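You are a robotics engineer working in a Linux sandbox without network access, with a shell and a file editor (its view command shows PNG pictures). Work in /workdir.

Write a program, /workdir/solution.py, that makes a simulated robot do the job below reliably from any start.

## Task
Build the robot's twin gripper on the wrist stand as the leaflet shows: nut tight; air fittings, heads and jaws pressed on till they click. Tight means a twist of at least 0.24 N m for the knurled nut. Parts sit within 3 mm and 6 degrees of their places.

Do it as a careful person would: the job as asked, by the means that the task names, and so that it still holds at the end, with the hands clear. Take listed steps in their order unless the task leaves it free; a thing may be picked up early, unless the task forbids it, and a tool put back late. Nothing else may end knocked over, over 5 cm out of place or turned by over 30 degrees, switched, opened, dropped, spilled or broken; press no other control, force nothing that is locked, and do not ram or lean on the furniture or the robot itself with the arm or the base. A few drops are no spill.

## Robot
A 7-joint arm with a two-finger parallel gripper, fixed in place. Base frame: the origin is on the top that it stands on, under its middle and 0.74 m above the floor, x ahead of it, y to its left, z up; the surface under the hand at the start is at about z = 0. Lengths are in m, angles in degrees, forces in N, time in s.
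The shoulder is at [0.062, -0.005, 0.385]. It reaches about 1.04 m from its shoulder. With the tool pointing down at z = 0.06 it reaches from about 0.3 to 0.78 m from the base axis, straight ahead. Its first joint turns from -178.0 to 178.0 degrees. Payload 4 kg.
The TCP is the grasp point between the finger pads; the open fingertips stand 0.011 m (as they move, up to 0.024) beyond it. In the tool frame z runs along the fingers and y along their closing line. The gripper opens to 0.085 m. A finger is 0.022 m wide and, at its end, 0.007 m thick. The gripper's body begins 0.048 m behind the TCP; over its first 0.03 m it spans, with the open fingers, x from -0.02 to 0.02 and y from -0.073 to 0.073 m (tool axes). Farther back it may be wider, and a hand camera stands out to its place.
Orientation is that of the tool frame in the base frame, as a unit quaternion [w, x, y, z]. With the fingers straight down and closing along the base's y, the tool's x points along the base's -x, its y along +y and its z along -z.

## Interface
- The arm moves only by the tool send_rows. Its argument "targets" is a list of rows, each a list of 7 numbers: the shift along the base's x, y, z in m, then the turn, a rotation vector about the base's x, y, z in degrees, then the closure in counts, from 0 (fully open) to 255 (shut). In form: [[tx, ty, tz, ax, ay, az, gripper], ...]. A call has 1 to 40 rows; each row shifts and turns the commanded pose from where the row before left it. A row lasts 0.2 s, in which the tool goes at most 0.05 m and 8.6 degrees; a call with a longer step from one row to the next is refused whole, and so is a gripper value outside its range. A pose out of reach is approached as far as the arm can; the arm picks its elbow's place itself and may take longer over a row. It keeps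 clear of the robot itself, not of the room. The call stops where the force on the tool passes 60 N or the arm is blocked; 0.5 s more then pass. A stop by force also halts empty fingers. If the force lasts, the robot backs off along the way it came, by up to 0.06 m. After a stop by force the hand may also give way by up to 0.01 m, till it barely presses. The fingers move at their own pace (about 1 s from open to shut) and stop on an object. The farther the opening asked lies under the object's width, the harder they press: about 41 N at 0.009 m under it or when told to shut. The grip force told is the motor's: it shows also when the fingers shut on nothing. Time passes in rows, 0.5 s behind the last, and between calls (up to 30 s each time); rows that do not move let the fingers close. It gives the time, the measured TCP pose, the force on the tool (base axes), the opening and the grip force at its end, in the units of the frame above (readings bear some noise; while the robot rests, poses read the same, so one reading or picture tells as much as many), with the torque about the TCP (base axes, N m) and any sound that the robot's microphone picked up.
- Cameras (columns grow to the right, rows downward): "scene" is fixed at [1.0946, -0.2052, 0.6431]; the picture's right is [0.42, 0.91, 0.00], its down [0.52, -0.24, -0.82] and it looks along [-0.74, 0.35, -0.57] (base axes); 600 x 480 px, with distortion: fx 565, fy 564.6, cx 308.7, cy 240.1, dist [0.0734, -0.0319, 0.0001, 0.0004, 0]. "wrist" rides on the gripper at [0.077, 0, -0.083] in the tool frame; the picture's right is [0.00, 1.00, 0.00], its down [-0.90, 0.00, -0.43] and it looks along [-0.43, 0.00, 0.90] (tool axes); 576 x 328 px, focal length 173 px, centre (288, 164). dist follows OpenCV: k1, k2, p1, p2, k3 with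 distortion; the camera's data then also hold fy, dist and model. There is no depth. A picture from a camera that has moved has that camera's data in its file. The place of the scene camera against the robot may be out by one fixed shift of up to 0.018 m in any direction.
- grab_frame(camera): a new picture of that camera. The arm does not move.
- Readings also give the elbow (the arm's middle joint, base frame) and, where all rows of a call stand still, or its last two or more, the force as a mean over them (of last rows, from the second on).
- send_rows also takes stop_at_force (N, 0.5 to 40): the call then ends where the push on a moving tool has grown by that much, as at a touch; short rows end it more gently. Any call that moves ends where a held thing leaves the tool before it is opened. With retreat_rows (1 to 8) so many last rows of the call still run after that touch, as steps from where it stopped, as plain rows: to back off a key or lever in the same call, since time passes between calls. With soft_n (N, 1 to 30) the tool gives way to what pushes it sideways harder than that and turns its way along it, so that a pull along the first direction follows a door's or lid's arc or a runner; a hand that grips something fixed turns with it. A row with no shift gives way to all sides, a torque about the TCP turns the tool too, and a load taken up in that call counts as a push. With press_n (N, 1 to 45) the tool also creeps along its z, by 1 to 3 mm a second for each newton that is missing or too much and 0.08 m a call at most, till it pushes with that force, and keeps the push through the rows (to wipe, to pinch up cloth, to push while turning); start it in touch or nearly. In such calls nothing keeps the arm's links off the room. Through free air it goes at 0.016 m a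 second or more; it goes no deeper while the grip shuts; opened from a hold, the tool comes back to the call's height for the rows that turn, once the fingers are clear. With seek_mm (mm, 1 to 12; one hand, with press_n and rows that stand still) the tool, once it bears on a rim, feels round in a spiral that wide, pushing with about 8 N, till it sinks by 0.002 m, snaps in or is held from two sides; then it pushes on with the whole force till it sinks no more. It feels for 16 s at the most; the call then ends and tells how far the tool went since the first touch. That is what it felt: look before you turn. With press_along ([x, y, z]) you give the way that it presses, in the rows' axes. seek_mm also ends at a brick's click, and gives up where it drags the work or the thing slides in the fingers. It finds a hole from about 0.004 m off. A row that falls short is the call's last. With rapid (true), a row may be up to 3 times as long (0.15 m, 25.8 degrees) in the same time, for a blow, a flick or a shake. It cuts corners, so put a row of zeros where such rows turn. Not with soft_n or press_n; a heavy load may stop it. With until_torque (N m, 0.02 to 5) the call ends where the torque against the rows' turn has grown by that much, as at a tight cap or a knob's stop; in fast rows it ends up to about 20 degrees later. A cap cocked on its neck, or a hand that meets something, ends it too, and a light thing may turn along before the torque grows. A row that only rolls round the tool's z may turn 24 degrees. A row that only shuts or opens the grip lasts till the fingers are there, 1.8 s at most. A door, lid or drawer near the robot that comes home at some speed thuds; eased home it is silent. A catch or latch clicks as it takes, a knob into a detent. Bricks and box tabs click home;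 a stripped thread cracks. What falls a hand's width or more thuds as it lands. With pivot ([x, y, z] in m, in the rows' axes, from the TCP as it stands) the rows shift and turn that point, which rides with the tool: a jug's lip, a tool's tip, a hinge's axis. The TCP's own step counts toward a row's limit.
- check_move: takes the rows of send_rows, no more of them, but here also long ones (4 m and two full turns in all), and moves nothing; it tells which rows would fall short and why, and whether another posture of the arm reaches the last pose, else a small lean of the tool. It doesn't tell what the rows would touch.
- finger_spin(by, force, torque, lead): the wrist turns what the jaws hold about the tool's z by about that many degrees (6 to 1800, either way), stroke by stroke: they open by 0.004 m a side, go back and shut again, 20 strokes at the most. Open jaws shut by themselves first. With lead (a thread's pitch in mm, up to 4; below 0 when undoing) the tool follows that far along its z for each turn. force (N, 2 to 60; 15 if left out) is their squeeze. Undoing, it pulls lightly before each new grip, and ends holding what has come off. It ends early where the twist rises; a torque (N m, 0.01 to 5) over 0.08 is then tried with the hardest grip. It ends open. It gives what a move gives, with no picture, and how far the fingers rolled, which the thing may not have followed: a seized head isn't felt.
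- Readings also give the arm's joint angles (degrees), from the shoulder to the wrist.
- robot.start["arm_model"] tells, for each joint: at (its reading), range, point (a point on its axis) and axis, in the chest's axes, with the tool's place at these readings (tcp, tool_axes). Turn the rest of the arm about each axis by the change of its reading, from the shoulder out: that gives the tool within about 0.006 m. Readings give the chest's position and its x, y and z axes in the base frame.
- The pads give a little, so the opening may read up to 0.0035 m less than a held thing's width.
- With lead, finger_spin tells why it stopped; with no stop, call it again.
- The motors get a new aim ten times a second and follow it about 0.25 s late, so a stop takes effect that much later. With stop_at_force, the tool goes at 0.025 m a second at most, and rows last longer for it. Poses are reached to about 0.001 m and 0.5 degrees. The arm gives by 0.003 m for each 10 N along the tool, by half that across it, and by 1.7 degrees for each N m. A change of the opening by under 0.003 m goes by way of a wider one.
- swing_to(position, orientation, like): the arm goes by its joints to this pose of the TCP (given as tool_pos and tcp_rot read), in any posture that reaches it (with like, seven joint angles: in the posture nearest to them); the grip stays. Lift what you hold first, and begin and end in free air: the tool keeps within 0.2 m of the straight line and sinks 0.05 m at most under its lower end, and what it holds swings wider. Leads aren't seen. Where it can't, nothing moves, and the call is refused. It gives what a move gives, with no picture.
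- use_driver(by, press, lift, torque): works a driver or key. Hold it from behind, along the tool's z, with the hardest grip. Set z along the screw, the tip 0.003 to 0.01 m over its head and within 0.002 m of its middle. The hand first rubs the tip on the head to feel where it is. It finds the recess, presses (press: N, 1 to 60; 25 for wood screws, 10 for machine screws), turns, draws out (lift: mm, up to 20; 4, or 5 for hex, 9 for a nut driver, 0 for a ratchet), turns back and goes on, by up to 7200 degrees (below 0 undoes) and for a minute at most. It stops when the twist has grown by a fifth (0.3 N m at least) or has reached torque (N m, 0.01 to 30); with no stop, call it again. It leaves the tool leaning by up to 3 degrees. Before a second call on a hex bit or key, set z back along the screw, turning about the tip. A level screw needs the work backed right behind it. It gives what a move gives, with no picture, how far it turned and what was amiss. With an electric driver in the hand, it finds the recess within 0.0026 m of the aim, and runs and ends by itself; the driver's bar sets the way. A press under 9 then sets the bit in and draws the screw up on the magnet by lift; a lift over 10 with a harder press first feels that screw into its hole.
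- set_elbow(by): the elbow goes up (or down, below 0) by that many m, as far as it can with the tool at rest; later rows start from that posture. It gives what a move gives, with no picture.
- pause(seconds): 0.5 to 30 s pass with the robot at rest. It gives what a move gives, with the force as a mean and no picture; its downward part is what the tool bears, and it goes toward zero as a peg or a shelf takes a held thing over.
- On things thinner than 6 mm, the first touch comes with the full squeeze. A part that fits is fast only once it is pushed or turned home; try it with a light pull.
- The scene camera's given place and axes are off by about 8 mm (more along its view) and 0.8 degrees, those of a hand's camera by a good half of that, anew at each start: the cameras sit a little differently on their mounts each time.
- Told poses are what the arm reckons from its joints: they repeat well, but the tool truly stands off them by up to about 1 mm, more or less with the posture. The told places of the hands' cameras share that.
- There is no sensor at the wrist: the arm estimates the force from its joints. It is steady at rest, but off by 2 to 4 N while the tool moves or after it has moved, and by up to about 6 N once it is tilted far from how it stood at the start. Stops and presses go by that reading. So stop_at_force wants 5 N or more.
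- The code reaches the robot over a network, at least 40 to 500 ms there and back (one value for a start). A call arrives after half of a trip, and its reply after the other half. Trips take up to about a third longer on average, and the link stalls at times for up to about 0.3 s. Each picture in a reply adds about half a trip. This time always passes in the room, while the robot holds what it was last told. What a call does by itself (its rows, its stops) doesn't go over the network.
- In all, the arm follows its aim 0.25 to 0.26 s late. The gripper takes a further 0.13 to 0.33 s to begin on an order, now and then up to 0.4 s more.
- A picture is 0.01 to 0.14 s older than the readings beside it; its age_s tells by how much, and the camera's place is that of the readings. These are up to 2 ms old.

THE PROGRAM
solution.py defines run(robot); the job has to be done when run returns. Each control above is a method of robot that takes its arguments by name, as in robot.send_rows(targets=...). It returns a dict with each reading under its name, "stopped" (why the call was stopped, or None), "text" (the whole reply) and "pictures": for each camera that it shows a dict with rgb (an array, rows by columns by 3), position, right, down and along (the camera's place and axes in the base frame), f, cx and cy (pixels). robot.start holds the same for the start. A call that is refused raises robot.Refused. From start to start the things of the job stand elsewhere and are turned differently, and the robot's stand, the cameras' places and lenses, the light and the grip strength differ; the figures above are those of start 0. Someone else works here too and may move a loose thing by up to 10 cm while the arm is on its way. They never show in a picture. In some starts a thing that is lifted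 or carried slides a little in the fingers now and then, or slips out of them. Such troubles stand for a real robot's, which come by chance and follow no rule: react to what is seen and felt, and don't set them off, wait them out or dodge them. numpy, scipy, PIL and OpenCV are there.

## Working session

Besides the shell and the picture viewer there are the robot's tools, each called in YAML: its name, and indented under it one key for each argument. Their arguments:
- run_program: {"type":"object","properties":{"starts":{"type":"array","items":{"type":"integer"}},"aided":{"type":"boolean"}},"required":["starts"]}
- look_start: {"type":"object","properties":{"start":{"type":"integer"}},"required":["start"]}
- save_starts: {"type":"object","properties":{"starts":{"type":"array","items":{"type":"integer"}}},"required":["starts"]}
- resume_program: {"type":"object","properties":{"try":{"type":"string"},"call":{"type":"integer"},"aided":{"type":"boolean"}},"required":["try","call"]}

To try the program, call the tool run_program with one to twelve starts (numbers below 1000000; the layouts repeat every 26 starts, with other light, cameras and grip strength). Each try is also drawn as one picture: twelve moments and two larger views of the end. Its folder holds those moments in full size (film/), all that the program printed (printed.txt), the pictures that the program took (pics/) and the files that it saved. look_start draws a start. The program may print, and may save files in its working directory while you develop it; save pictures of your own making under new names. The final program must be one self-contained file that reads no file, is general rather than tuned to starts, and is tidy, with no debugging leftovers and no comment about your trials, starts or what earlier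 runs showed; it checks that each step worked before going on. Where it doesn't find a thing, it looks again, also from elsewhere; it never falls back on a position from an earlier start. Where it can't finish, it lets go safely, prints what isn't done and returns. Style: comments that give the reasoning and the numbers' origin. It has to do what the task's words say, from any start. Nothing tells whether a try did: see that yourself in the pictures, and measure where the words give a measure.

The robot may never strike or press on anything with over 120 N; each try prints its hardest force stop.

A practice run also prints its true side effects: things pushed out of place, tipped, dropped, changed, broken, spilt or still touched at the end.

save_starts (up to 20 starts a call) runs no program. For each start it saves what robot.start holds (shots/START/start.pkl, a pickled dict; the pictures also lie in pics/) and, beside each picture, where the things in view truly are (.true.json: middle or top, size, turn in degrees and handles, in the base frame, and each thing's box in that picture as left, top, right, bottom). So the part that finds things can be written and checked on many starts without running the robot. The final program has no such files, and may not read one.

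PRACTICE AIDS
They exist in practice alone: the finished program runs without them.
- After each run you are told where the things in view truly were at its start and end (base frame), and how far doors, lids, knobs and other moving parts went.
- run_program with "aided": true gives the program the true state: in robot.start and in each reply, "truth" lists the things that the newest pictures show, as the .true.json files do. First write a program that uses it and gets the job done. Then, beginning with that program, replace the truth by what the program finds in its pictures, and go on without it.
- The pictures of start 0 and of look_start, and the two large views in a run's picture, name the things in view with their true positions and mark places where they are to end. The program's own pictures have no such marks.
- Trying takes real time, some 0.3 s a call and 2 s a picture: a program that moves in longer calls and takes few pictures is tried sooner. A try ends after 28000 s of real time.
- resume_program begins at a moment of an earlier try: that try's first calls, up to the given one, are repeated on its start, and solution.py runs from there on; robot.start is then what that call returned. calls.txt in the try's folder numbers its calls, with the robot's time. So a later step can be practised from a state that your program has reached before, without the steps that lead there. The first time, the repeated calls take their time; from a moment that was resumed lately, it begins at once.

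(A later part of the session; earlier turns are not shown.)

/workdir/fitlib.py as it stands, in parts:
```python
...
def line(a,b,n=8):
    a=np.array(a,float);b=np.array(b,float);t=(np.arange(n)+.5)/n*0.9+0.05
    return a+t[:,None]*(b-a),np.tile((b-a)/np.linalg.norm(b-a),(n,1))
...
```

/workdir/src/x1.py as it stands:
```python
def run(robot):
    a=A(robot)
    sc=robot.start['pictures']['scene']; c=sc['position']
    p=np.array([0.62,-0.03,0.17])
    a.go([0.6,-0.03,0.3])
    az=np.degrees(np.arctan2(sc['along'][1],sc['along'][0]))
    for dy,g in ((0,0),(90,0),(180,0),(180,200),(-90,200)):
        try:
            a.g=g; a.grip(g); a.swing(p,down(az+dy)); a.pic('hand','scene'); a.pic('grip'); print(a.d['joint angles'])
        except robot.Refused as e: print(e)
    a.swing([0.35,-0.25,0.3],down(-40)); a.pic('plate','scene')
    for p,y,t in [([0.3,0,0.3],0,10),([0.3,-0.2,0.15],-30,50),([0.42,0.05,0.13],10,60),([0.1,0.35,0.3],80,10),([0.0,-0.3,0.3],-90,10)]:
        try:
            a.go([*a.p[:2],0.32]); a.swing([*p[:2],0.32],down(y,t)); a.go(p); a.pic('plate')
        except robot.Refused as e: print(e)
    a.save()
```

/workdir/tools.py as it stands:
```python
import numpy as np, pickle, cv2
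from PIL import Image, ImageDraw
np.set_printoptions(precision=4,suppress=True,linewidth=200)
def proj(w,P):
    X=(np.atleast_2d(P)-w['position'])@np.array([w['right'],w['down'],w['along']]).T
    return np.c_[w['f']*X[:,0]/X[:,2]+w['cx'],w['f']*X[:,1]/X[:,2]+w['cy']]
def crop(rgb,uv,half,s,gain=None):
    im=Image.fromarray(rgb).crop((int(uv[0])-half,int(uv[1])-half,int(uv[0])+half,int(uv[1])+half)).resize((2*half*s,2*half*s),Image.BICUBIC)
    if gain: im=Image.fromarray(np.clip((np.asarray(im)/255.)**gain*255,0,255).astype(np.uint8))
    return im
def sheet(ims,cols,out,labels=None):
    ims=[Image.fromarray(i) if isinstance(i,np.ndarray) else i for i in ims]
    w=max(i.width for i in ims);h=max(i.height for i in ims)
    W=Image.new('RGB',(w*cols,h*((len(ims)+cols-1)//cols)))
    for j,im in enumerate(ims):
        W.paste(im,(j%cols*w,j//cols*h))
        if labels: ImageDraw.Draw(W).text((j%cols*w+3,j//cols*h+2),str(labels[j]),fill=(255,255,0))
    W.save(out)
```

```bash
cd /workdir
cat m2.py; cat > /tmp/a.py <<'E'
import sys; sys.path.insert(0,'/workdir')
from tools import *
L=pickle.load(open('runs/005_start13/log.pkl','rb'))
print([(i,l['tag']) for i,l in enumerate(L)])
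ims=[];lab=[]
for l in L:
    ts=[t for t in (l['truth'] or []) if t['name'] in l['tag'] or l['tag'] in t['name']]
    if not ts: continue
    t=min(ts,key=lambda t:np.linalg.norm(np.array(t['centre'])-l['p']))
    uv=proj(l['pic'],np.array(t['centre']))[0]
    ims.append(crop(l['pic']['rgb'],uv,50,3,0.6));lab.append(l['tag'])
sheet(ims[:42],6,'v/a.png',lab)
print(len(ims))
E
python /tmp/a.py
```

```text
from fitlib import *
L=pickle.load(open('runs/005_start13/log.pkl','rb'))
V=lambda n:[l for l in L if l['tag']==n]
def head(p):
    E=[poly(octa(p['ha'],p['hb'],p['hc']),p['hz'],[24,2,10,2]),poly(octa(p['ha'],p['hb'],p['hc']),0,[24,2,10,2])];S=[prism(octa(p['ha'],p['hb'],p['hc']),0,p['hz'])]
    for s in(-1,1):
        E+=[poly(rect(0,s*p['sy'],p['sa'],p['sb']),p['sz'],8),poly(rect(0,s*p['ty'],p['ta'],p['tb']),p['tz'],5),line([s*p['ra'],-.014,p['rz_']],[s*p['ra'],.014,p['rz_']])]
        S+=[prism(rect(0,s*p['sy'],p['sa'],p['sb']),p['hz'],p['sz']),prism(rect(0,s*p['ty'],p['ta'],p['tb']),0,p['tz'])]
    return *cat(E),S
def washer(p): return *cat([circ(0,0,p['wz'],p['wr']),circ(0,0,0,p['wr']),circ(0,0,p['wz'],p['wi'],20)]),[prism(ngon(0,0,p['wr']),0,p['wz'])]
def nut(p): return *cat([circ(0,0,p['nz'],p['nr']),circ(0,0,p['nb'],p['nr']),circ(0,0,p['nz'],p['ni'],20)]),[prism(ngon(0,0,p['nr']),p['nb'],p['nz'])]
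def dowel(p): return *cat([circ(0,0,p['dz'],p['dr'],24)]),[]
def fitting(p):
    h=ngon(0,0,p['fh'],6)
    return *cat([circ(0,0,p['fz'],p['fr'],24),circ(0,0,p['fz'],p['fi'],12),poly(h,p['f1'],4),poly(h,p['f2'],4),circ(0,0,0,p['fs'],16)]+[line([*x,p['f1']],[*x,p['f2']],3) for x in h]),[prism(h,p['f1'],p['f2']),prism(ngon(0,0,.007),p['f1'],p['fz']),prism(ngon(0,0,p['fs']),0,p['f1'])]
def jaw(p):
    a,b,v,w=p['ja'],p['jb'],p['jv'],p['jw']
    o=[(a,-b),(a,b),(v,b),(0,w),(-v,b),(-a,b),(-a,-b),(-v,-b),(0,-w),(v,-b)]
    return *cat([poly(o,p['jz'],[8,2,6,6,2]),poly(rect(0,0,a,b),0,8)]+[line([*x,0],[*x,p['jz']],10) for x in rect(0,0,a,b)]),[prism(rect(0,0,a,b),0,.016),prism([(a,-b),(a,b),(v,b),(0,w),(0,-w),(v,-b)],0,p['jz']),prism([(-a,b),(-a,-b),(-v,-b),(0,-w),(0,w),(-v,b)],0,p['jz'])]
par=dict(BASE,mx=.00131,my=-.0012,mz=.0003,rx=-.0015,ry=-.0034,rz=-.0043,Hx=.366,Hy=.071,Hyaw=-179,ha=.021,hb=.042,hc=.004,hz=.036,sy=.028,sa=.014,sb=.012,sz=.046,ty=.028,ta=.007,tb=.0045,tz=.054,ra=.011,rz_=.038,
Wx=.468,Wy=.129,Wyaw=0,wz=.01,wr=.015,wi=.006,Nx=.305,Ny=.354,Nyaw=0,nz=.022,nr=.0175,nb=.006,ni=.005,Dx=.476,Dy=.285,Dyaw=0,dz=.031,dr=.006,
Fx=.603,Fy=.213,Fyaw=-56,fz=.037,fr=.0075,fi=.003,f1=.01,f2=.02,fs=.004,fh=.009,Jx=.527,Jy=.034,Jyaw=-49,ja=.014,jb=.009,jv=.011,jw=.003,jz=.044)
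G=[(V('blue gripper head'),head,'H'),(V('thick washer'),washer,'W'),(V('knurled nut'),nut,'N'),(V('thin dowel'),dowel,'D'),(V('air fitting'),fitting,'F'),(V('white vee jaw'),jaw,'J')]
pose=[a+b for a in 'HWNDFJ' for b in('x','y','yaw')]
par=fit(G,par,pose,'tool',Ls=(4,3))
dims=[k for k in par if k not in BASE and k not in pose]
par=fit(G,par,pose+dims,'tool',Ls=(4,3,2,1.5,1.5),draw=('v/a.png',4,4),half=60,scale=4)
fit([(g[0][1:],)+g[1:] for g in G[2:]],par,['Nx'],'tool',Ls=(1.5,),draw=('v/b.png',5,15),half=34,scale=5)
[(0, 'top'), (1, 'blue gripper head'), (2, 'blue gripper head'), (3, 'blue gripper head'), (4, 'blue gripper head'), (5, 'thick washer'), (6, 'thick washer'), (7, 'thick washer'), (8, 'thick washer'), (9, 'thick washer'), (10, 'knurled nut'), (11, 'knurled nut'), (12, 'knurled nut'), (13, 'knurled nut'), (14, 'knurled nut'), (15, 'thin dowel'), (16, 'thin dowel'), (17, 'thin dowel'), (18, 'thin dowel'), (19, 'thin dowel'), (20, 'air fitting'), (21, 'air fitting'), (22, 'air fitting'), (23, 'air fitting'), (24, 'white vee jaw'), (25, 'white vee jaw'), (26, 'white vee jaw'), (27, 'white vee jaw'), (28, 'white vee jaw'), (29, 'black vee jaw'), (30, 'black vee jaw'), (31, 'black vee jaw')]
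31
```

View /workdir/v/a.png

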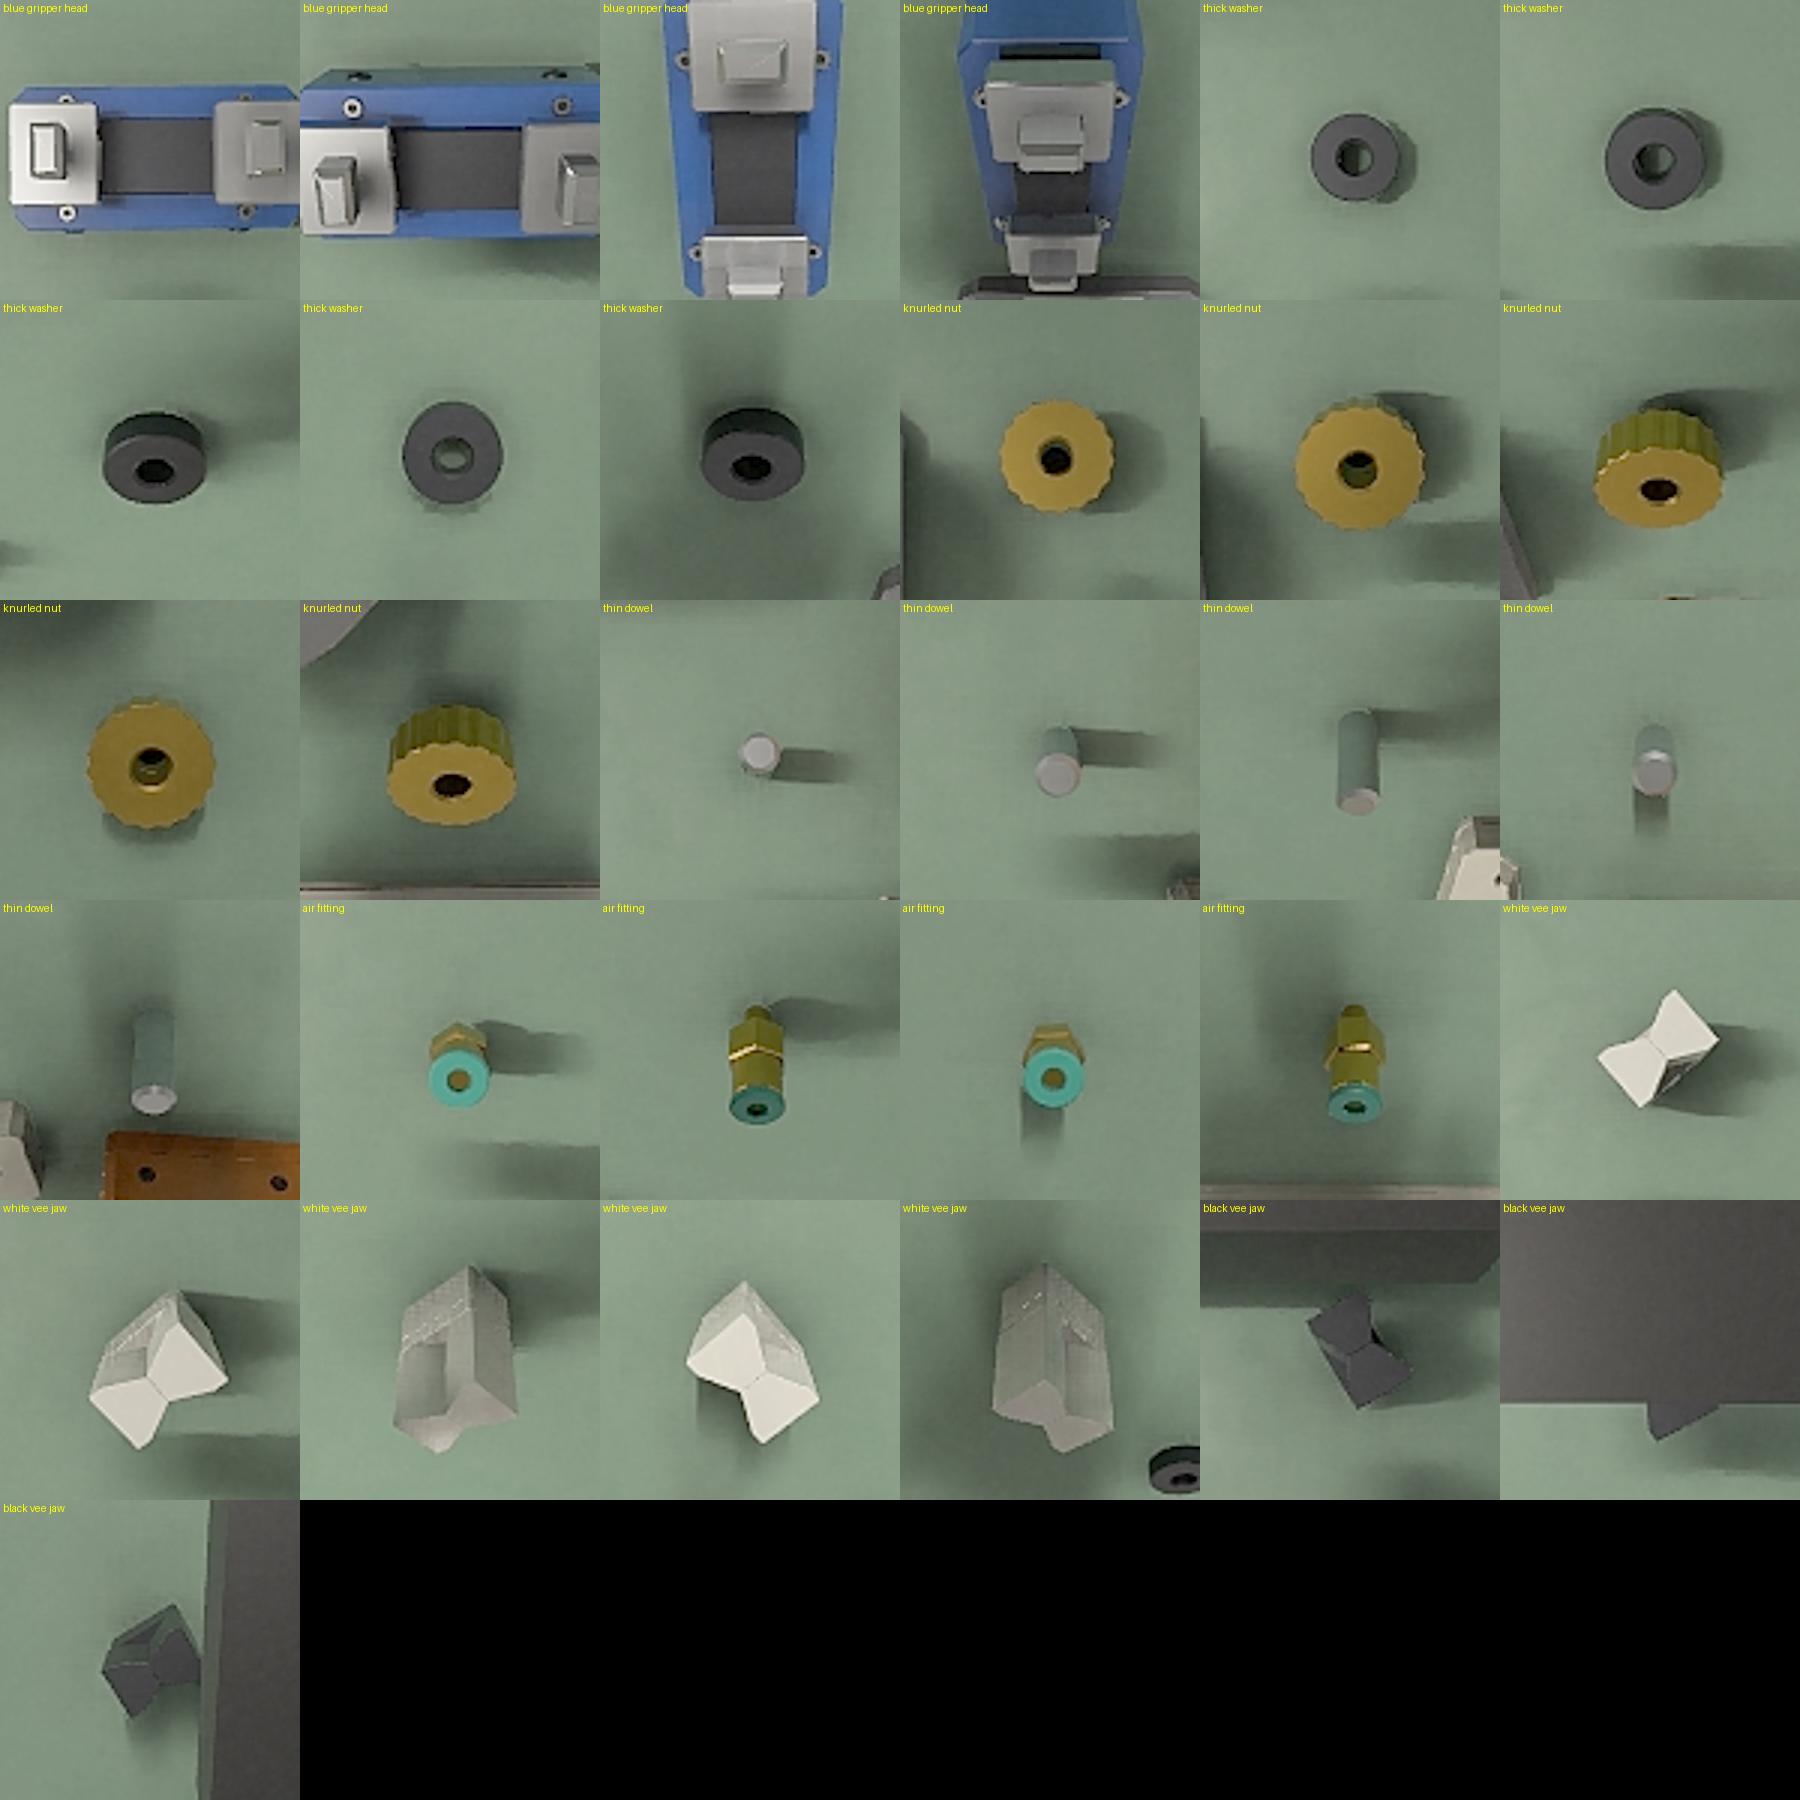

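```bash
mkdir -p /workdir/src/old && cd /workdir && mv src/xlib.py src/x1.py src/old/ && cat > src/10_geometry.py <<'E'
"""Builds the twin gripper on the wrist stand, in the order of the leaflet.

Everything on the table is known by its shape alone. The hand camera finds each
thing by its colours, then fits its edges. The same shapes serve to plan grasps
and paths that touch nothing else. Every step is checked by what the robot
feels, hears and sees; a part that has been moved or has slipped out is looked
for again, stood up if need be, and fitted anew.

Lengths are in m and angles in degrees, except that shapes are written in mm.
Poses are 4 x 4 matrices.
"""
import itertools
from dataclasses import dataclass, field
from functools import lru_cache

import cv2
import numpy as np
from scipy.spatial import ConvexHull
from scipy.spatial.transform import Rotation

MM = 0.001
norm = np.linalg.norm


class Trouble(Exception):
    """A step went wrong; the message says how."""


# ---------------------------------------------------------------- geometry

def shift(x=0.0, y=0.0, z=0.0):
    pose = np.eye(4)
    pose[:3, 3] = x, y, z
    return pose


def turn(axis, degrees):
    i, j = {"x": (1, 2), "y": (2, 0), "z": (0, 1)}[axis]
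    cos, sin = np.cos(np.radians(degrees)), np.sin(np.radians(degrees))
    pose = np.eye(4)
    pose[i, i], pose[i, j], pose[j, i], pose[j, j] = cos, -sin, sin, cos
    return pose


def twist(offset, rotation_vector):
    pose = shift(*offset)
    pose[:3, :3] = cv2.Rodrigues(np.radians(np.array(rotation_vector, float)))[0]
    return pose


def inverse(pose):
    back = np.eye(4)
    back[:3, :3] = pose[:3, :3].T
    back[:3, 3] = -pose[:3, 3] @ pose[:3, :3]
    return back


def moved(pose, points):
    return points @ pose[:3, :3].T + pose[:3, 3]


def step_between(a, b):
    """The shift and the rotation vector, both in base axes, from pose a to pose b."""
    rotation = Rotation.from_matrix(b[:3, :3] @ a[:3, :3].T)
    return b[:3, 3] - a[:3, 3], rotation.as_rotvec(degrees=True)


def nudged(pose, offset, rotation_vector=(0, 0, 0)):
    """The pose shifted, and turned about its own origin, in base axes."""
    result = twist(pose[:3, 3] + offset, rotation_vector)
    result[:3, :3] = result[:3, :3] @ pose[:3, :3]
    return result


def bearing(vector):
    return np.degrees(np.arctan2(vector[1], vector[0]))


def wrapped(degrees):
    return (degrees + 180) % 360 - 180


def angle_of(cosine):
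    return np.degrees(np.arccos(np.clip(cosine, -1, 1)))


E
cat > src/20_shapes.py <<'E'
# ------------------------------------------------------------------ shapes

class Solid:
    """A union of convex pieces, each given by its corners in mm."""

    def __init__(self, pieces):
        self.hulls = [ConvexHull(np.array(piece) * MM) for piece in pieces]
        faces = [np.unique(hull.equations.round(7), axis=0) for hull in self.hulls]
        self.planes = np.vstack(faces).astype(np.float32)
        self.first = np.cumsum([0] + [len(f) for f in faces[:-1]])
        self.corners = np.vstack([hull.points for hull in self.hulls])
        self.middle = (self.corners.min(0) + self.corners.max(0)) / 2
        self.radius = norm(self.corners - self.middle, axis=1).max()

    def heights(self, points):
        """How far each point (columns) lies above each face (rows)."""
        return self.planes[:, :3] @ points.T.astype(np.float32) + self.planes[:, 3:]

    def gaps(self, points):
        """Distance of each point from each piece: below 0 inside, too small near corners."""
        return np.maximum.reduceat(self.heights(points), self.first)

    def hides(self, points, eye):
        """Whether the line from each point to the eye runs through a piece."""
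        # The pieces are shrunk a little, so that a face doesn't hide its own points.
        start = self.heights(points) + 0.3 * MM
        fall = start - (self.heights(eye[None]) + 0.3 * MM)
        crossing = start / np.where(np.abs(fall) < 1e-9, 1e-9, fall)
        enter = np.maximum.reduceat(np.where(fall > -1e-9, crossing, 0), self.first)
        leave = np.minimum.reduceat(np.where(fall <= -1e-9, crossing, 1), self.first)
        return (np.maximum(enter, 0) < np.minimum(leave, 1)).any(0)


class Shape(Solid):
    """A solid of (material, corners) pieces, with points every `step` mm on faces and edges."""

    def __init__(self, pieces, step):
        super().__init__([corners for _, corners in pieces])
        self.step = step * MM
        faces, edges = [], []
        for index, hull in enumerate(self.hulls):
            points, normals = self._face_points(hull)
            bare = self.gaps(points + 0.05 * MM * normals).min(0) > 0
            material = np.full(len(points), list(MATERIALS).index(pieces[index][0]))
            faces.append([a[bare] for a in (points, normals, material)])
            samples = self._edge_points(hull)
            gaps = self.gaps(samples[0])
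            gaps[index] = 1
            # Where two pieces of one material meet, the seam doesn't show.
            alike = np.array([piece[0] == pieces[index][0] for piece in pieces])
            bare = (gaps > np.where(alike, 0.02 * MM, -0.02 * MM)[:, None]).all(0)
            edges.append([a[bare] for a in samples])
        self.skin, self.normals, self.materials = map(np.concatenate, zip(*faces))
        self.edges, self.runs, self.flanks = map(np.concatenate, zip(*edges))
        self.sharp = (self.flanks[:, 0] * self.flanks[:, 1]).sum(1) < np.cos(np.radians(25))
        self.cloud = np.vstack([self.skin, self.edges[self.sharp]])

    def _face_points(self, hull):
        a, b, c = hull.points[hull.simplices].transpose(1, 0, 2)
        areas = np.cumsum(norm(np.cross(b - a, c - a), axis=1) / 2)
        count = np.arange(0.5, areas[-1] / self.step ** 2)
        which = np.searchsorted(areas, count * self.step ** 2)
        # Multiples of these two numbers (the R2 sequence) cover a square evenly.
        uv = count[:, None] * [0.7548777, 0.5698403] % 1
        uv = np.where(uv.sum(1, keepdims=True) > 1, 1 - uv, uv)
        points = a[which] + uv[:, :1] * (b - a)[which] + uv[:, 1:] * (c - a)[which]
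        return points, hull.equations[which, :3]

    def _edge_points(self, hull):
        """Points on the edges, the piece of edge each stands for, and both faces' normals."""
        samples = []
        for face, corner in itertools.product(range(len(hull.simplices)), range(3)):
            other = hull.neighbors[face, corner]
            flanks = hull.equations[[face, other], :3]
            if other > face and flanks[0] @ flanks[1] < 0.9999:
                a, b = hull.points[np.delete(hull.simplices[face], corner)]
                count = max(1, round(norm(b - a) / self.step))
                samples += [(a + (b - a) * (i + 0.5) / count, (b - a) / count, flanks)
                            for i in range(count)]
        return [np.array(column) for column in zip(*samples)]

    def outline(self, eye):
        """Indices of the edge points that show from the eye: creases and silhouettes."""
        facing = ((eye - self.edges)[:, None] * self.flanks).sum(2) > 0
        shown = np.flatnonzero((facing[:, 0] != facing[:, 1]) | (self.sharp & facing[:, 0]))
        return shown[~self.hides(self.edges[shown], eye)]


def prism(outline, bottom, top):
    return [(x, y, z) for x, y in outline for z in (bottom, top)]


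def block(length, width, bottom, top, x=0, y=0, cut=0):
    """An upright box whose four upright edges are cut off by `cut`."""
    a, b = length / 2, width / 2
    quarter = {(a - cut, b), (a, b - cut)}
    return prism([(x + i * u, y + j * v) for u, v in quarter
                  for i in (-1, 1) for j in (-1, 1)], bottom, top)


def lathe(*profile, x=0, y=0, sides=24):
    """A turned piece from its (radius, height) profile."""
    angles = np.arange(sides) * 2 * np.pi / sides
    return [(x + r * np.cos(a), y + r * np.sin(a), z) for r, z in profile for a in angles]


def bore(radius, height, x=0, y=0):
    """The mouth of a hole: a disc that barely stands out of the face it lies in."""
    return "hole", lathe((radius, height - 0.1), (radius, height + 0.1), x=x, y=y, sides=16)


def tenon(length, width, bottom, top, chamfer, x=0, y=0):
    return "steel", (block(length, width, bottom, top - chamfer, x, y)
                     + block(length - 2 * chamfer, width - 2 * chamfer, bottom, top, x, y))


# All sizes below were measured by fitting these shapes to close pictures of
# the things. Each origin is the middle of the underside.

def stand_shape():
    """The big dowel hole, and so the blue side, lies toward -x."""
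    return Shape([("steel", block(130, 110, 0, 10, cut=12)),
                  ("steel", lathe((33, 10), (33, 42))),
                  ("steel", lathe((46.6, 42), (46.6, 60), sides=48)),
                  ("steel", lathe((5, 60), (5, 95), (4, 96))),
                  bore(9.1, 60, x=-31), bore(7, 60, x=31)]
                 + [bore(2.4, 13, x, y) for x in (-50, 50) for y in (-40, 40)], 4)


def leaflet_shape():
    """A card that leans back over its foot; it is read from -y."""
    return Shape([("paper", [(x, y, z) for x in (-210, 210)
                             for y, z in ((-96, 0), (-93, 0), (40, 265), (43, 263))]),
                  ("card", block(420, 186, 0, 2, y=3))], 10)


def holder_shape():
    return Shape([("paper", block(194, 50, 0, 16, cut=5))], 5)


def dowel_shape(radius):
    return Shape([("mirror", lathe((radius - 1.25, 0), (radius, 1.25),
                                   (radius, 30.75), (radius - 1.25, 32)))], 1.5)


def bar_shape():
    pieces = [("steel", block(254, 44, 0, 12, cut=6))]
    for colour, x in (("blue", -69.6), ("orange", 69.6)):
        pieces += [(colour, block(42.4, 44.2, -0.1, 12.1, x)),
                   tenon(16, 28, 12, 21, 2, np.sign(x) * 69)]
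    holes = ((4.15, -113), (8.2, -31), (5.45, 0), (6.2, 31), (4.15, 113))
    return Shape(pieces + [bore(radius, 12, x) for radius, x in holes], 3)


def washer_shape():
    return Shape([("black", lathe((15, 0), (15, 10))), bore(6, 0), bore(6, 10)], 2)


def nut_shape():
    return Shape([("brass", lathe((10, 0), (10, 9))), ("brass", lathe((17.5, 9), (17.5, 22))),
                  bore(5.4, 0), bore(5.4, 22)], 2)


def fitting_shape():
    """Stem, hexagon (taken as round, as its turn doesn't matter), barrel and cap."""
    return Shape([("brass", lathe((3, 0), (3, 11))), ("brass", lathe((8.2, 11), (8.2, 21.6))),
                  ("brass", lathe((7, 21.6), (7, 33))), ("teal", lathe((7.6, 33), (7.6, 37))),
                  bore(2.9, 37)], 1.5)


def head_shape(colour):
    pieces = [(colour, block(42, 84, 0, 31, cut=3) + block(42, 82, 0, 32, cut=3)),
              ("black", block(22.8, 76, 32, 34))]
    for y in (-28, 28):
        pieces += [("steel", block(28, 24, 34, 44.2, y=y)), tenon(14, 8.3, 44.2, 55, 1.3, y=y)]
    return Shape(pieces, 2.5)


def jaw_shape(colour):
    """A foot and, above it, two wedges that leave a vee on either side."""
    wedge = [(0, 4), (9.7, 9), (14, 9), (14, -9), (9.7, -9), (0, -4)]
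    return Shape([(colour, block(28, 18, 0, 16))]
                 + [(colour, prism([(side * x, y) for x, y in wedge], 16, 44))
                    for side in (-1, 1)], 2)


def mount_shape():
    """What carries the arm, in the base frame: pedestal, plate, the arm's foot and a post."""
    return Shape([("black", lathe((110, 0), (110, 70))),
                  ("black", block(212, 347, 68, 101, 15, 38)),
                  ("white", lathe((52, 100), (52, 400), x=60)),
                  ("black", lathe((46, 100), (46, 112), x=-60, y=160)),
                  ("blue", lathe((30, 100), (30, 900), x=-60, y=160))], 8)


def fingertip(opening):
    """How far the fingertips stand beyond the TCP: each swings on a link 57.1 mm long."""
    return 0.011 + np.sqrt(0.0571 ** 2 - (opening / 2 - 0.0049) ** 2) - 0.0435


@lru_cache(maxsize=None)
def _hand(opening):
    half, tip = opening / 2, fingertip(opening * MM) / MM
    swing = np.arctan2(44, 37) - np.arctan2(tip + 32.5, half - 4.9)
    knuckle = 30.6 + 32 * np.cos(-0.19 - swing), -83.5 + 32 * np.sin(-0.19 - swing)
    # Outlines of one finger in the tool's y and z, each with its half width in x.
    finger = [(11, [(half, tip), (half + 7, tip), (half + 9, tip - 20), (half + 13, tip - 37.5),
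                    (half, tip - 37.5)]),
              (13.5, [(half + 1, tip - 37), (half + 14, tip - 37), (half + 31, tip - 47),
                      (half + 31, tip - 57), (half + 1, tip - 50)]),
              (19.5, [(half + 2, tip - 39), (half + 13, tip - 39), (half + 31, tip - 52),
                      (knuckle[0] + 8, knuckle[1] + 4), (knuckle[0] + 8, knuckle[1] - 8),
                      (20, -92), (7, -77)])]
    pieces = [[(x, side * y, z) for y, z in outline for x in (-depth, depth)]
              for side in (-1, 1) for depth, outline in finger]
    pieces += [block(60, 74, -90, -66, cut=12),                # palm
               lathe((46, -330), (46, -85), sides=12),         # gripper body and wrist
               block(70, 36, -128, -86, x=67),                 # hand camera
               block(50, 100, -175, -132, x=58),               # the arm's own camera
               block(30, 40, -132, -83, x=-44)]                # plug
    return Solid(pieces)


def hand(opening):
    """The gripper and wrist in the tool frame, from the given sizes and from pictures."""
    return _hand(int(round(opening / MM)))


E
cat > build.sh <<'E'
#!/bin/bash
# usage: build.sh [test-run-file]  -> solution.py ; always refreshes core.py
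cd /workdir
cat src/[0-9]*.py > core.py
if [ -n "$1" ]; then cat core.py "$1" > solution.py; else cp core.py solution.py; fi
python -c "import ast;ast.parse(open('solution.py').read())"
E
chmod +x build.sh
cat > src/15_tmp.py <<'E'
MATERIALS=dict.fromkeys('table steel mirror hole black white paper card brass teal blue orange'.split())
E
./build.sh; cat > /tmp/a.py <<'E'
import sys,time; sys.path.insert(0,'/workdir')
from tools import *
from core import *
t=time.time()
for f in (stand_shape,leaflet_shape,holder_shape,lambda:dowel_shape(6),bar_shape,washer_shape,nut_shape,fitting_shape,lambda:head_shape('blue'),lambda:jaw_shape('white'),mount_shape):
    s=f(); print(len(s.planes),len(s.skin),len(s.edges),len(s.cloud),round(time.time()-t,2))
CP=np.array([0.077,0,-0.0842]);CR=Rotation.from_euler('zxy',[90,0,-25.5],degrees=True).as_matrix()
def pjs(w,P):
    X=(np.atleast_2d(P)-w['position'])@np.array([w['right'],w['down'],w['along']]).T
    x=X[:,:2]/X[:,2:];r2=(x*x).sum(1,keepdims=True)
    if 'dist' in w: x=x*(1+w['dist'][0]*r2+w['dist'][1]*r2*r2)
    return x*[w['f'],w.get('fy',w['f'])]+[w['cx'],w['cy']]
L=[l for l in pickle.load(open('runs/007_start13/log.pkl','rb')) if l['cam']=='wrist']
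pick=[];seen=[]
for l in L:
    if all(abs(l['width']-s)>0.012 for s in seen): seen.append(l['width']);pick.append(l)
ims=[]
for l in pick:
    im=Image.fromarray(((l['pic']['rgb']/255.)**.5*255).astype('u1')).resize((576*2,328*2),Image.BICUBIC);D=ImageDraw.Draw(im)
    for h in hand(l['width']).hulls[:7]:
        X=(h.points-CP-[.0013,-.0012,.0003])@CR; uv=(X[:,:2]/X[:,2:]*172.9+[288,164])*2
        c=cv2.convexHull(uv.astype('f4'))[:,0]; D.line([tuple(u) for u in [*c,c[0]]],fill=(255,0,0))
    ims.append(im.crop((200,300,952,656)))
for l in pickle.load(open('runs/010_start0/log.pkl','rb')):
    if l['tag']!='hand': continue
    w=l['pic'];im=Image.fromarray(((w['rgb']/255.)**.5*255).astype('u1')).resize((1200,960),Image.BICUBIC);D=ImageDraw.Draw(im)
    for h in hand(l['width']).hulls:
        uv=pjs(w,h.points@l['R'].T+l['p'])*2
        c=cv2.convexHull(uv.astype('f4'))[:,0]; D.line([tuple(u) for u in [*c,c[0]]],fill=(255,0,0))
    c=pjs(w,l['p'])[0]*2
    ims.append(im.crop((int(c[0])-376,int(c[1])-400,int(c[0])+376,int(c[1])+60)))
sheet(ims,3,'v/a.png')
E
python /tmp/a.py
```

```text
244 3281 1360 3921 0.05
12 4128 540 4668 0.06
10 1077 212 1289 0.06
74 608 624 704 0.07
132 3417 864 4201 0.08
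62 583 280 711 0.08
88 976 424 1128 0.09
122 858 776 1018 0.1
54 3010 798 3808 0.11
22 1300 256 1556 0.11
110 7535 4042 8049 0.13
```

View /workdir/v/a.png

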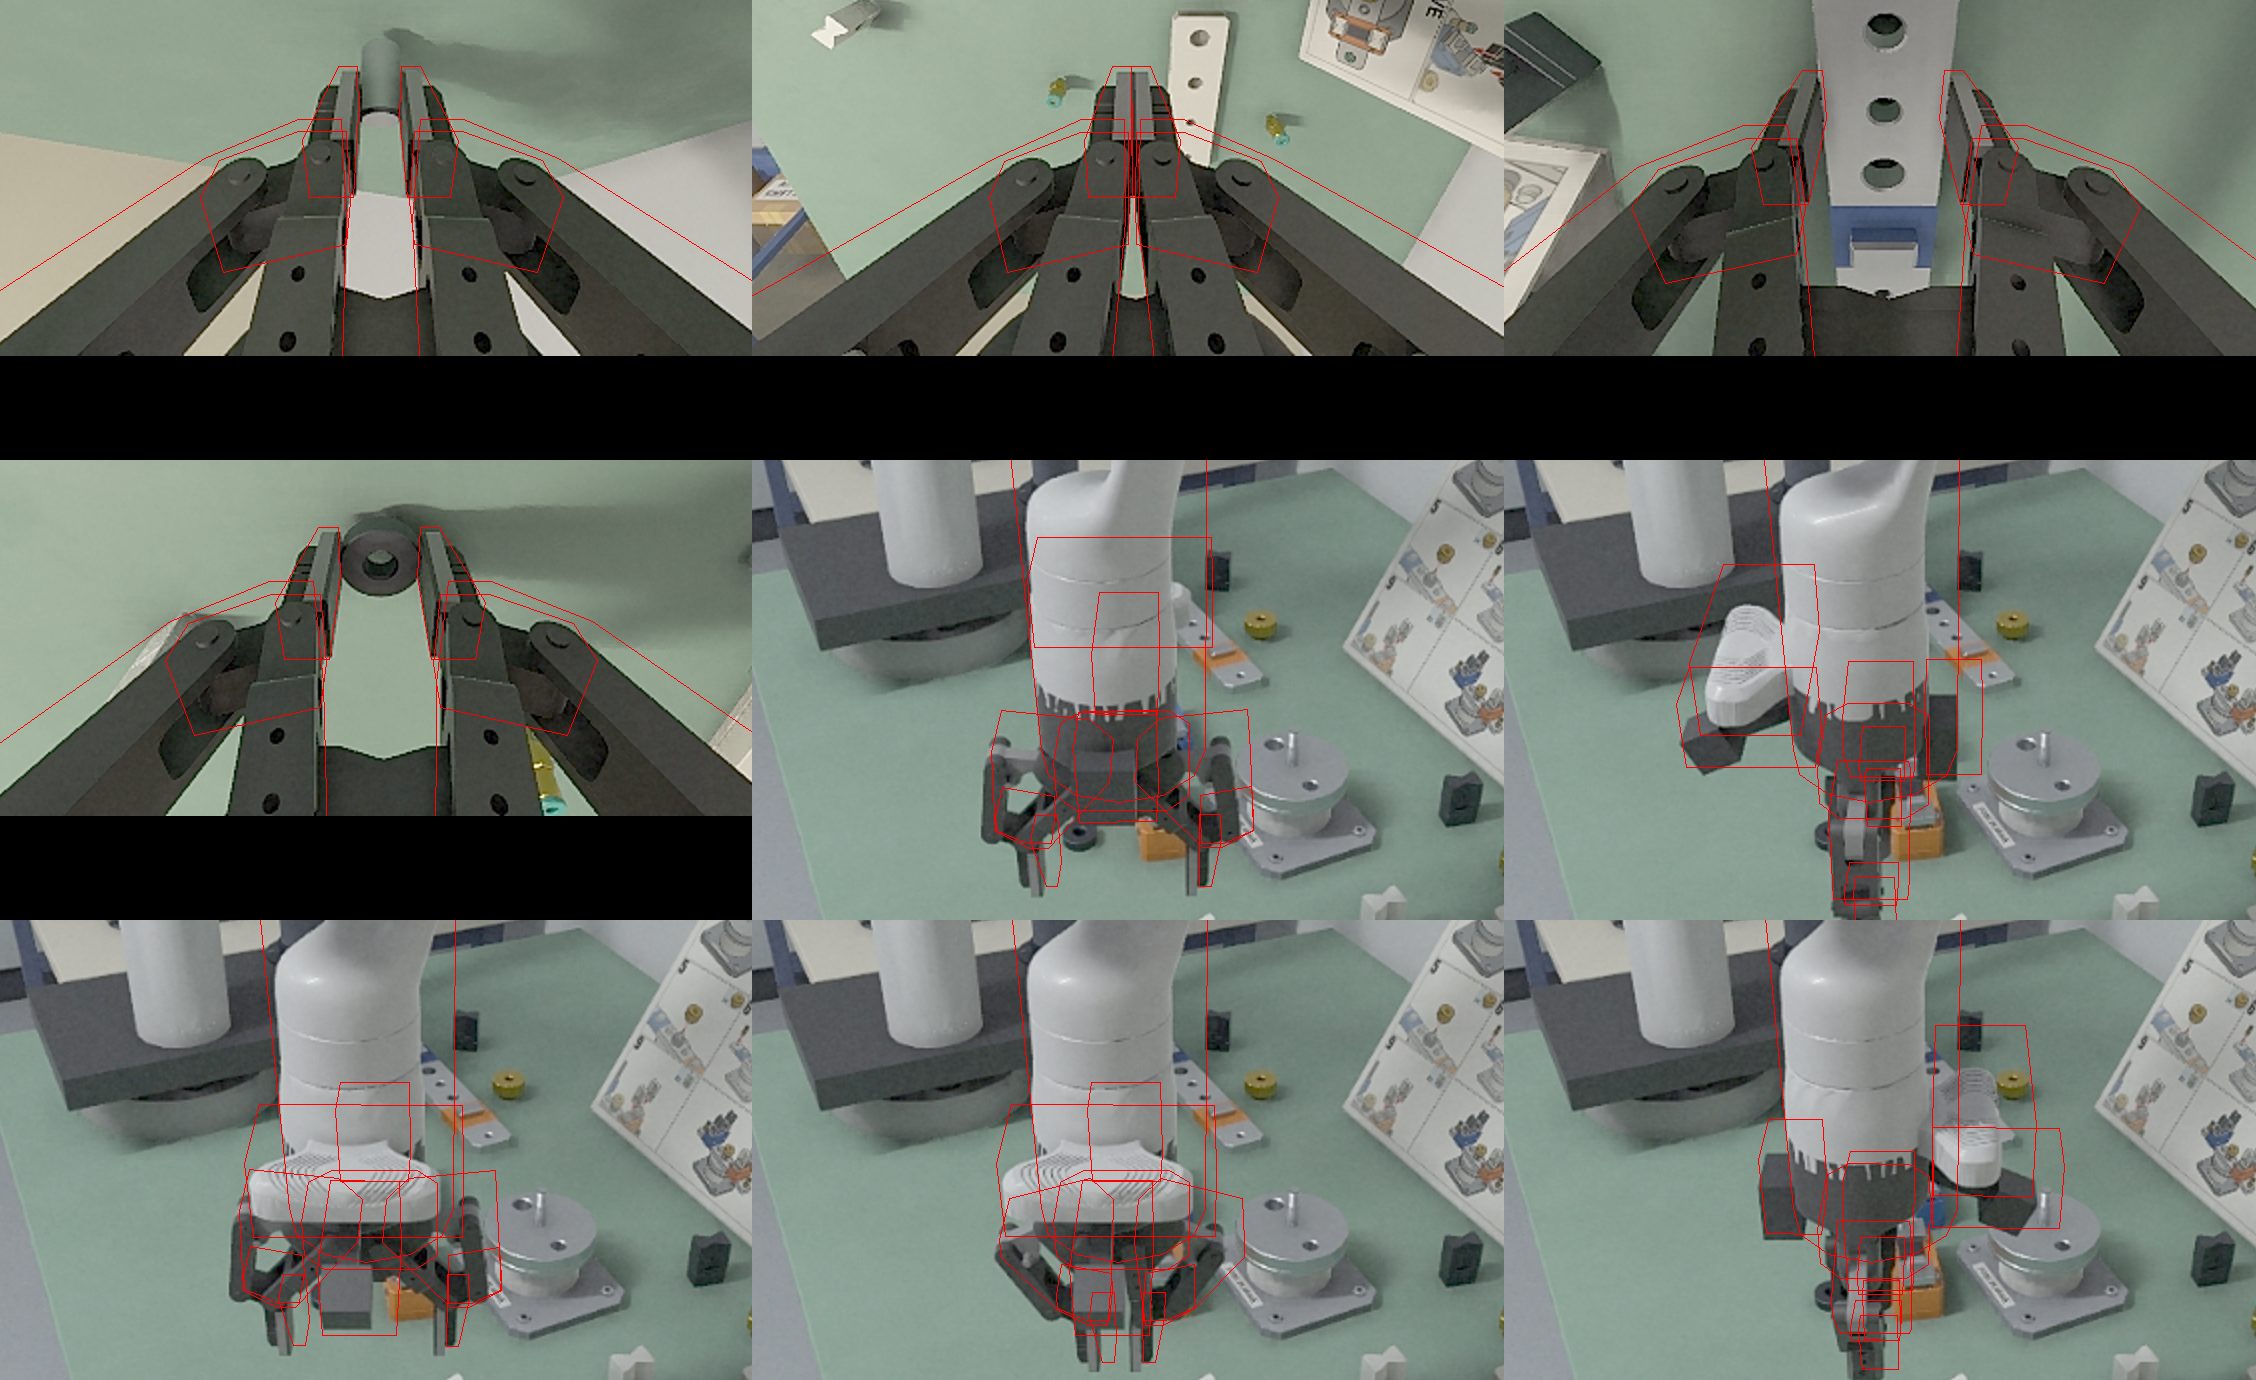

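```bash
cd /workdir && python - <<'E'
s=open('src/20_shapes.py').read()
s=s.replace("(half + 9, tip - 20), (half + 13, tip - 37.5),","(half + 11, tip - 10), (half + 13, tip - 37.5),")
s=s.replace('''def _hand(opening):
    half''','''def _hand(opening, whole):
    half''')
s=s.replace('''    pieces += [block(60, 74, -90, -66, cut=12),                # palm
               lathe((46, -330), (46, -85), sides=12),         # gripper body and wrist
               block(70, 36, -128, -86, x=67),                 # hand camera
               block(50, 100, -175, -132, x=58),               # the arm's own camera
               block(30, 40, -132, -83, x=-44)]                # plug
    return Solid(pieces)


def hand(opening):
    """The gripper and wrist in the tool frame, from the given sizes and from pictures."""
    return _hand(int(round(opening / MM)))
''','''    pieces.append(block(60, 74, -90, -66, cut=12))             # palm
    if whole:
        pieces += [lathe((46, -330), (46, -85), sides=8),      # gripper body and wrist
                   block(74, 36, -128, -82, x=67),             # hand camera
                   block(50, 100, -175, -132, x=58),           # the arm's own camera
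                   block(30, 40, -132, -83, x=-44)]            # plug
    return Solid(pieces)


def hand(opening, whole=True):
    """The hand in the tool frame, from the given sizes and from pictures of it.

    Unless whole, only as much of it as the hand camera sees.
    """
    return _hand(int(round(opening / MM)), whole)
''')
open('src/20_shapes.py','w').write(s)
E
cat > src/40_arm.py <<'E'
# --------------------------------------------------------------------- arm

# The arm's lengths, read off its arm_model: shoulder to elbow, elbow to wrist, wrist to TCP.
SHOULDER = np.array([0.06, 0.0, 0.385])
UPPER_ARM, FOREARM, WRIST_TO_TCP = 0.4208, 0.3143, 0.3095
FULL_OPENING = 0.085
OPENING_PER_COUNT = 0.000337        # measured; close to the same all along the stroke
POINTING_DOWN = turn("x", 180)


def stance_of(pose):
    """A tool pose in terms that suit the arm, so that paths straight in them are easy for it.

    They are the wrist's bearing and distance from the shoulder's axis, the TCP's height,
    the tool's lean (two parts of a rotation vector) and its spin. At spin 0 the hand
    camera faces away from the robot; the last joint ends at a spin of about 175.
    """
    wrist = pose[:3, 3] - WRIST_TO_TCP * pose[:3, 2] - SHOULDER
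    local = turn("z", -bearing(wrist)) @ pose
    hinge = np.array([local[1, 2], -local[0, 2], 0])
    lean = hinge / max(norm(hinge), 1e-9) * angle_of(-local[2, 2])
    spin = bearing((twist((0, 0, 0), -lean) @ local)[:, 0])
    return np.array([bearing(wrist), norm(wrist[:2]), pose[2, 3], lean[0], lean[1], spin])


def pose_of(stance):
    heading, distance, height, lean_x, lean_y, spin = stance
    pose = (turn("z", heading) @ twist((distance, 0, 0), (lean_x, lean_y, 0))
            @ turn("z", spin) @ POINTING_DOWN)
    pose[:2, 3] += SHOULDER[:2] + WRIST_TO_TCP * pose[:2, 2]
    pose[2, 3] = height
    return pose


def elbow_and_wrist(pose):
    """Where they are with the elbow straight up; None if a joint would be near its end."""
    wrist = pose[:3, 3] - WRIST_TO_TCP * pose[:3, 2]
    span = norm(wrist - SHOULDER)
    # These spans bend the elbow by 140 and 15 degrees; its range is 2 to 145.
    if not 0.271 < span < 0.729:
        return None
    out = (wrist - SHOULDER) / span
    up = np.array([0, 0, 1]) - out[2] * out
    along = (UPPER_ARM ** 2 - FOREARM ** 2 + span ** 2) / (2 * span)
    elbow = SHOULDER + along * out + np.sqrt(UPPER_ARM ** 2 - along ** 2) * up / norm(up)
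    # The wrist bends by 117 degrees at most.
    if angle_of((wrist - elbow) @ pose[:3, 2] / FOREARM) > 110:
        return None
    return elbow, wrist


def paced(poses, stride, swing):
    """Poses along the given ones, a row apart, that start and end gently.

    A row covers at most `stride` m and `swing` degrees.
    """
    steps = [step_between(a, b) for a, b in zip(poses, poses[1:])]
    marks = np.cumsum([0] + [max(norm(s) / stride, norm(r) / swing, 1e-6) for s, r in steps])
    count = max(1, int(marks[-1]))
    while True:
        pace = np.minimum(np.minimum(np.arange(1, count + 1), np.arange(count, 0, -1)) / 3, 1)
        if pace.sum() >= marks[-1]:
            break
        count += 1
    result = []
    for mark in np.cumsum(pace) / pace.sum() * marks[-1]:
        i = min(np.searchsorted(marks, mark) - 1, len(steps) - 1)
        part = (mark - marks[i]) / (marks[i + 1] - marks[i])
        result.append(nudged(poses[i], steps[i][0] * part, steps[i][1] * part))
    return result


class Arm:
    """The robot's controls, in terms of tool poses."""

    def __init__(self, robot):
        self.robot = robot
        self.closure = 0
        self.sounds = ""
        self.note(robot.start)
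        self.aim = self.pose        # the commanded pose, which the rows shift

    def note(self, reply):
        w, x, y, z = reply["tcp_rot"]
        self.pose = shift(*reply["tool_pos"])
        self.pose[:3, :3] = Rotation.from_quat([x, y, z, w]).as_matrix()
        self.opening = reply["width"]
        self.joints = reply["joint angles"]
        self.force = np.array(reply["wrist_force"])
        self.sounds += str(reply.get("heard") or "")
        self.reply = reply
        return reply["stopped"]

    def rows(self, poses):
        return [[*map(float, np.concatenate(step_between(a, b))), self.closure]
                for a, b in zip([self.aim] + poses, poses)]

    def follow(self, poses, **guard):
        """Goes through the poses, one a row. Returns why it stopped early, or None."""
        for first in range(0, len(poses), 40):
            batch = poses[first:first + 40]
            stopped = self.note(self.robot.send_rows(targets=self.rows(batch), **guard))
            if stopped:
                self.aim = self.pose
                return stopped
            self.aim = batch[-1]
        return None

    def stance(self):
        """The present stance, its spin counted on the side that the last joint is wound to."""
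        stance = stance_of(self.aim)
        wound = self.joints[6] + self.joints[4] * np.cos(np.radians(self.joints[5]))
        stance[5] = wound + wrapped(stance[5] - wound)
        return stance


E
cat > src/old/c1.py <<'E'
import pickle
def run(robot):
    arm=Arm(robot); log=[]
    def pic(tag):
        f=robot.grab_frame(camera='wrist'); log.append(dict(tag=tag,pic=f['pictures']['wrist'],pose=arm.pose,width=arm.opening,q=arm.joints,truth=f.get('truth')))
    s=arm.stance(); print(s.round(2),arm.joints)
    side=np.sign(s[5])
    for k,spin in enumerate((135,45,-45,-135)):
        t=s.copy(); t[2]=0.38; t[5]=side*spin
        a=arm.stance()
        st=arm.follow(paced([pose_of(a+(t-a)*u) for u in np.linspace(0,1,12)],0.04,20 if k else 8))
        print(st,arm.joints,arm.reply['t'],((arm.pose-arm.aim)[:3,3]*1000).round(1))
        if k==0:
            try:
                arm.note(robot.set_elbow(by=0.3)); print('elbow',arm.joints,arm.reply['t'],arm.reply['stopped'],((arm.pose-arm.aim)[:3,3]*1000).round(1))
            except robot.Refused as e: print(e)
        pic('pan')
    pickle.dump(log,open('log.pkl','wb'))
E
./build.sh src/old/c1.py
```

```text
(no output)
```

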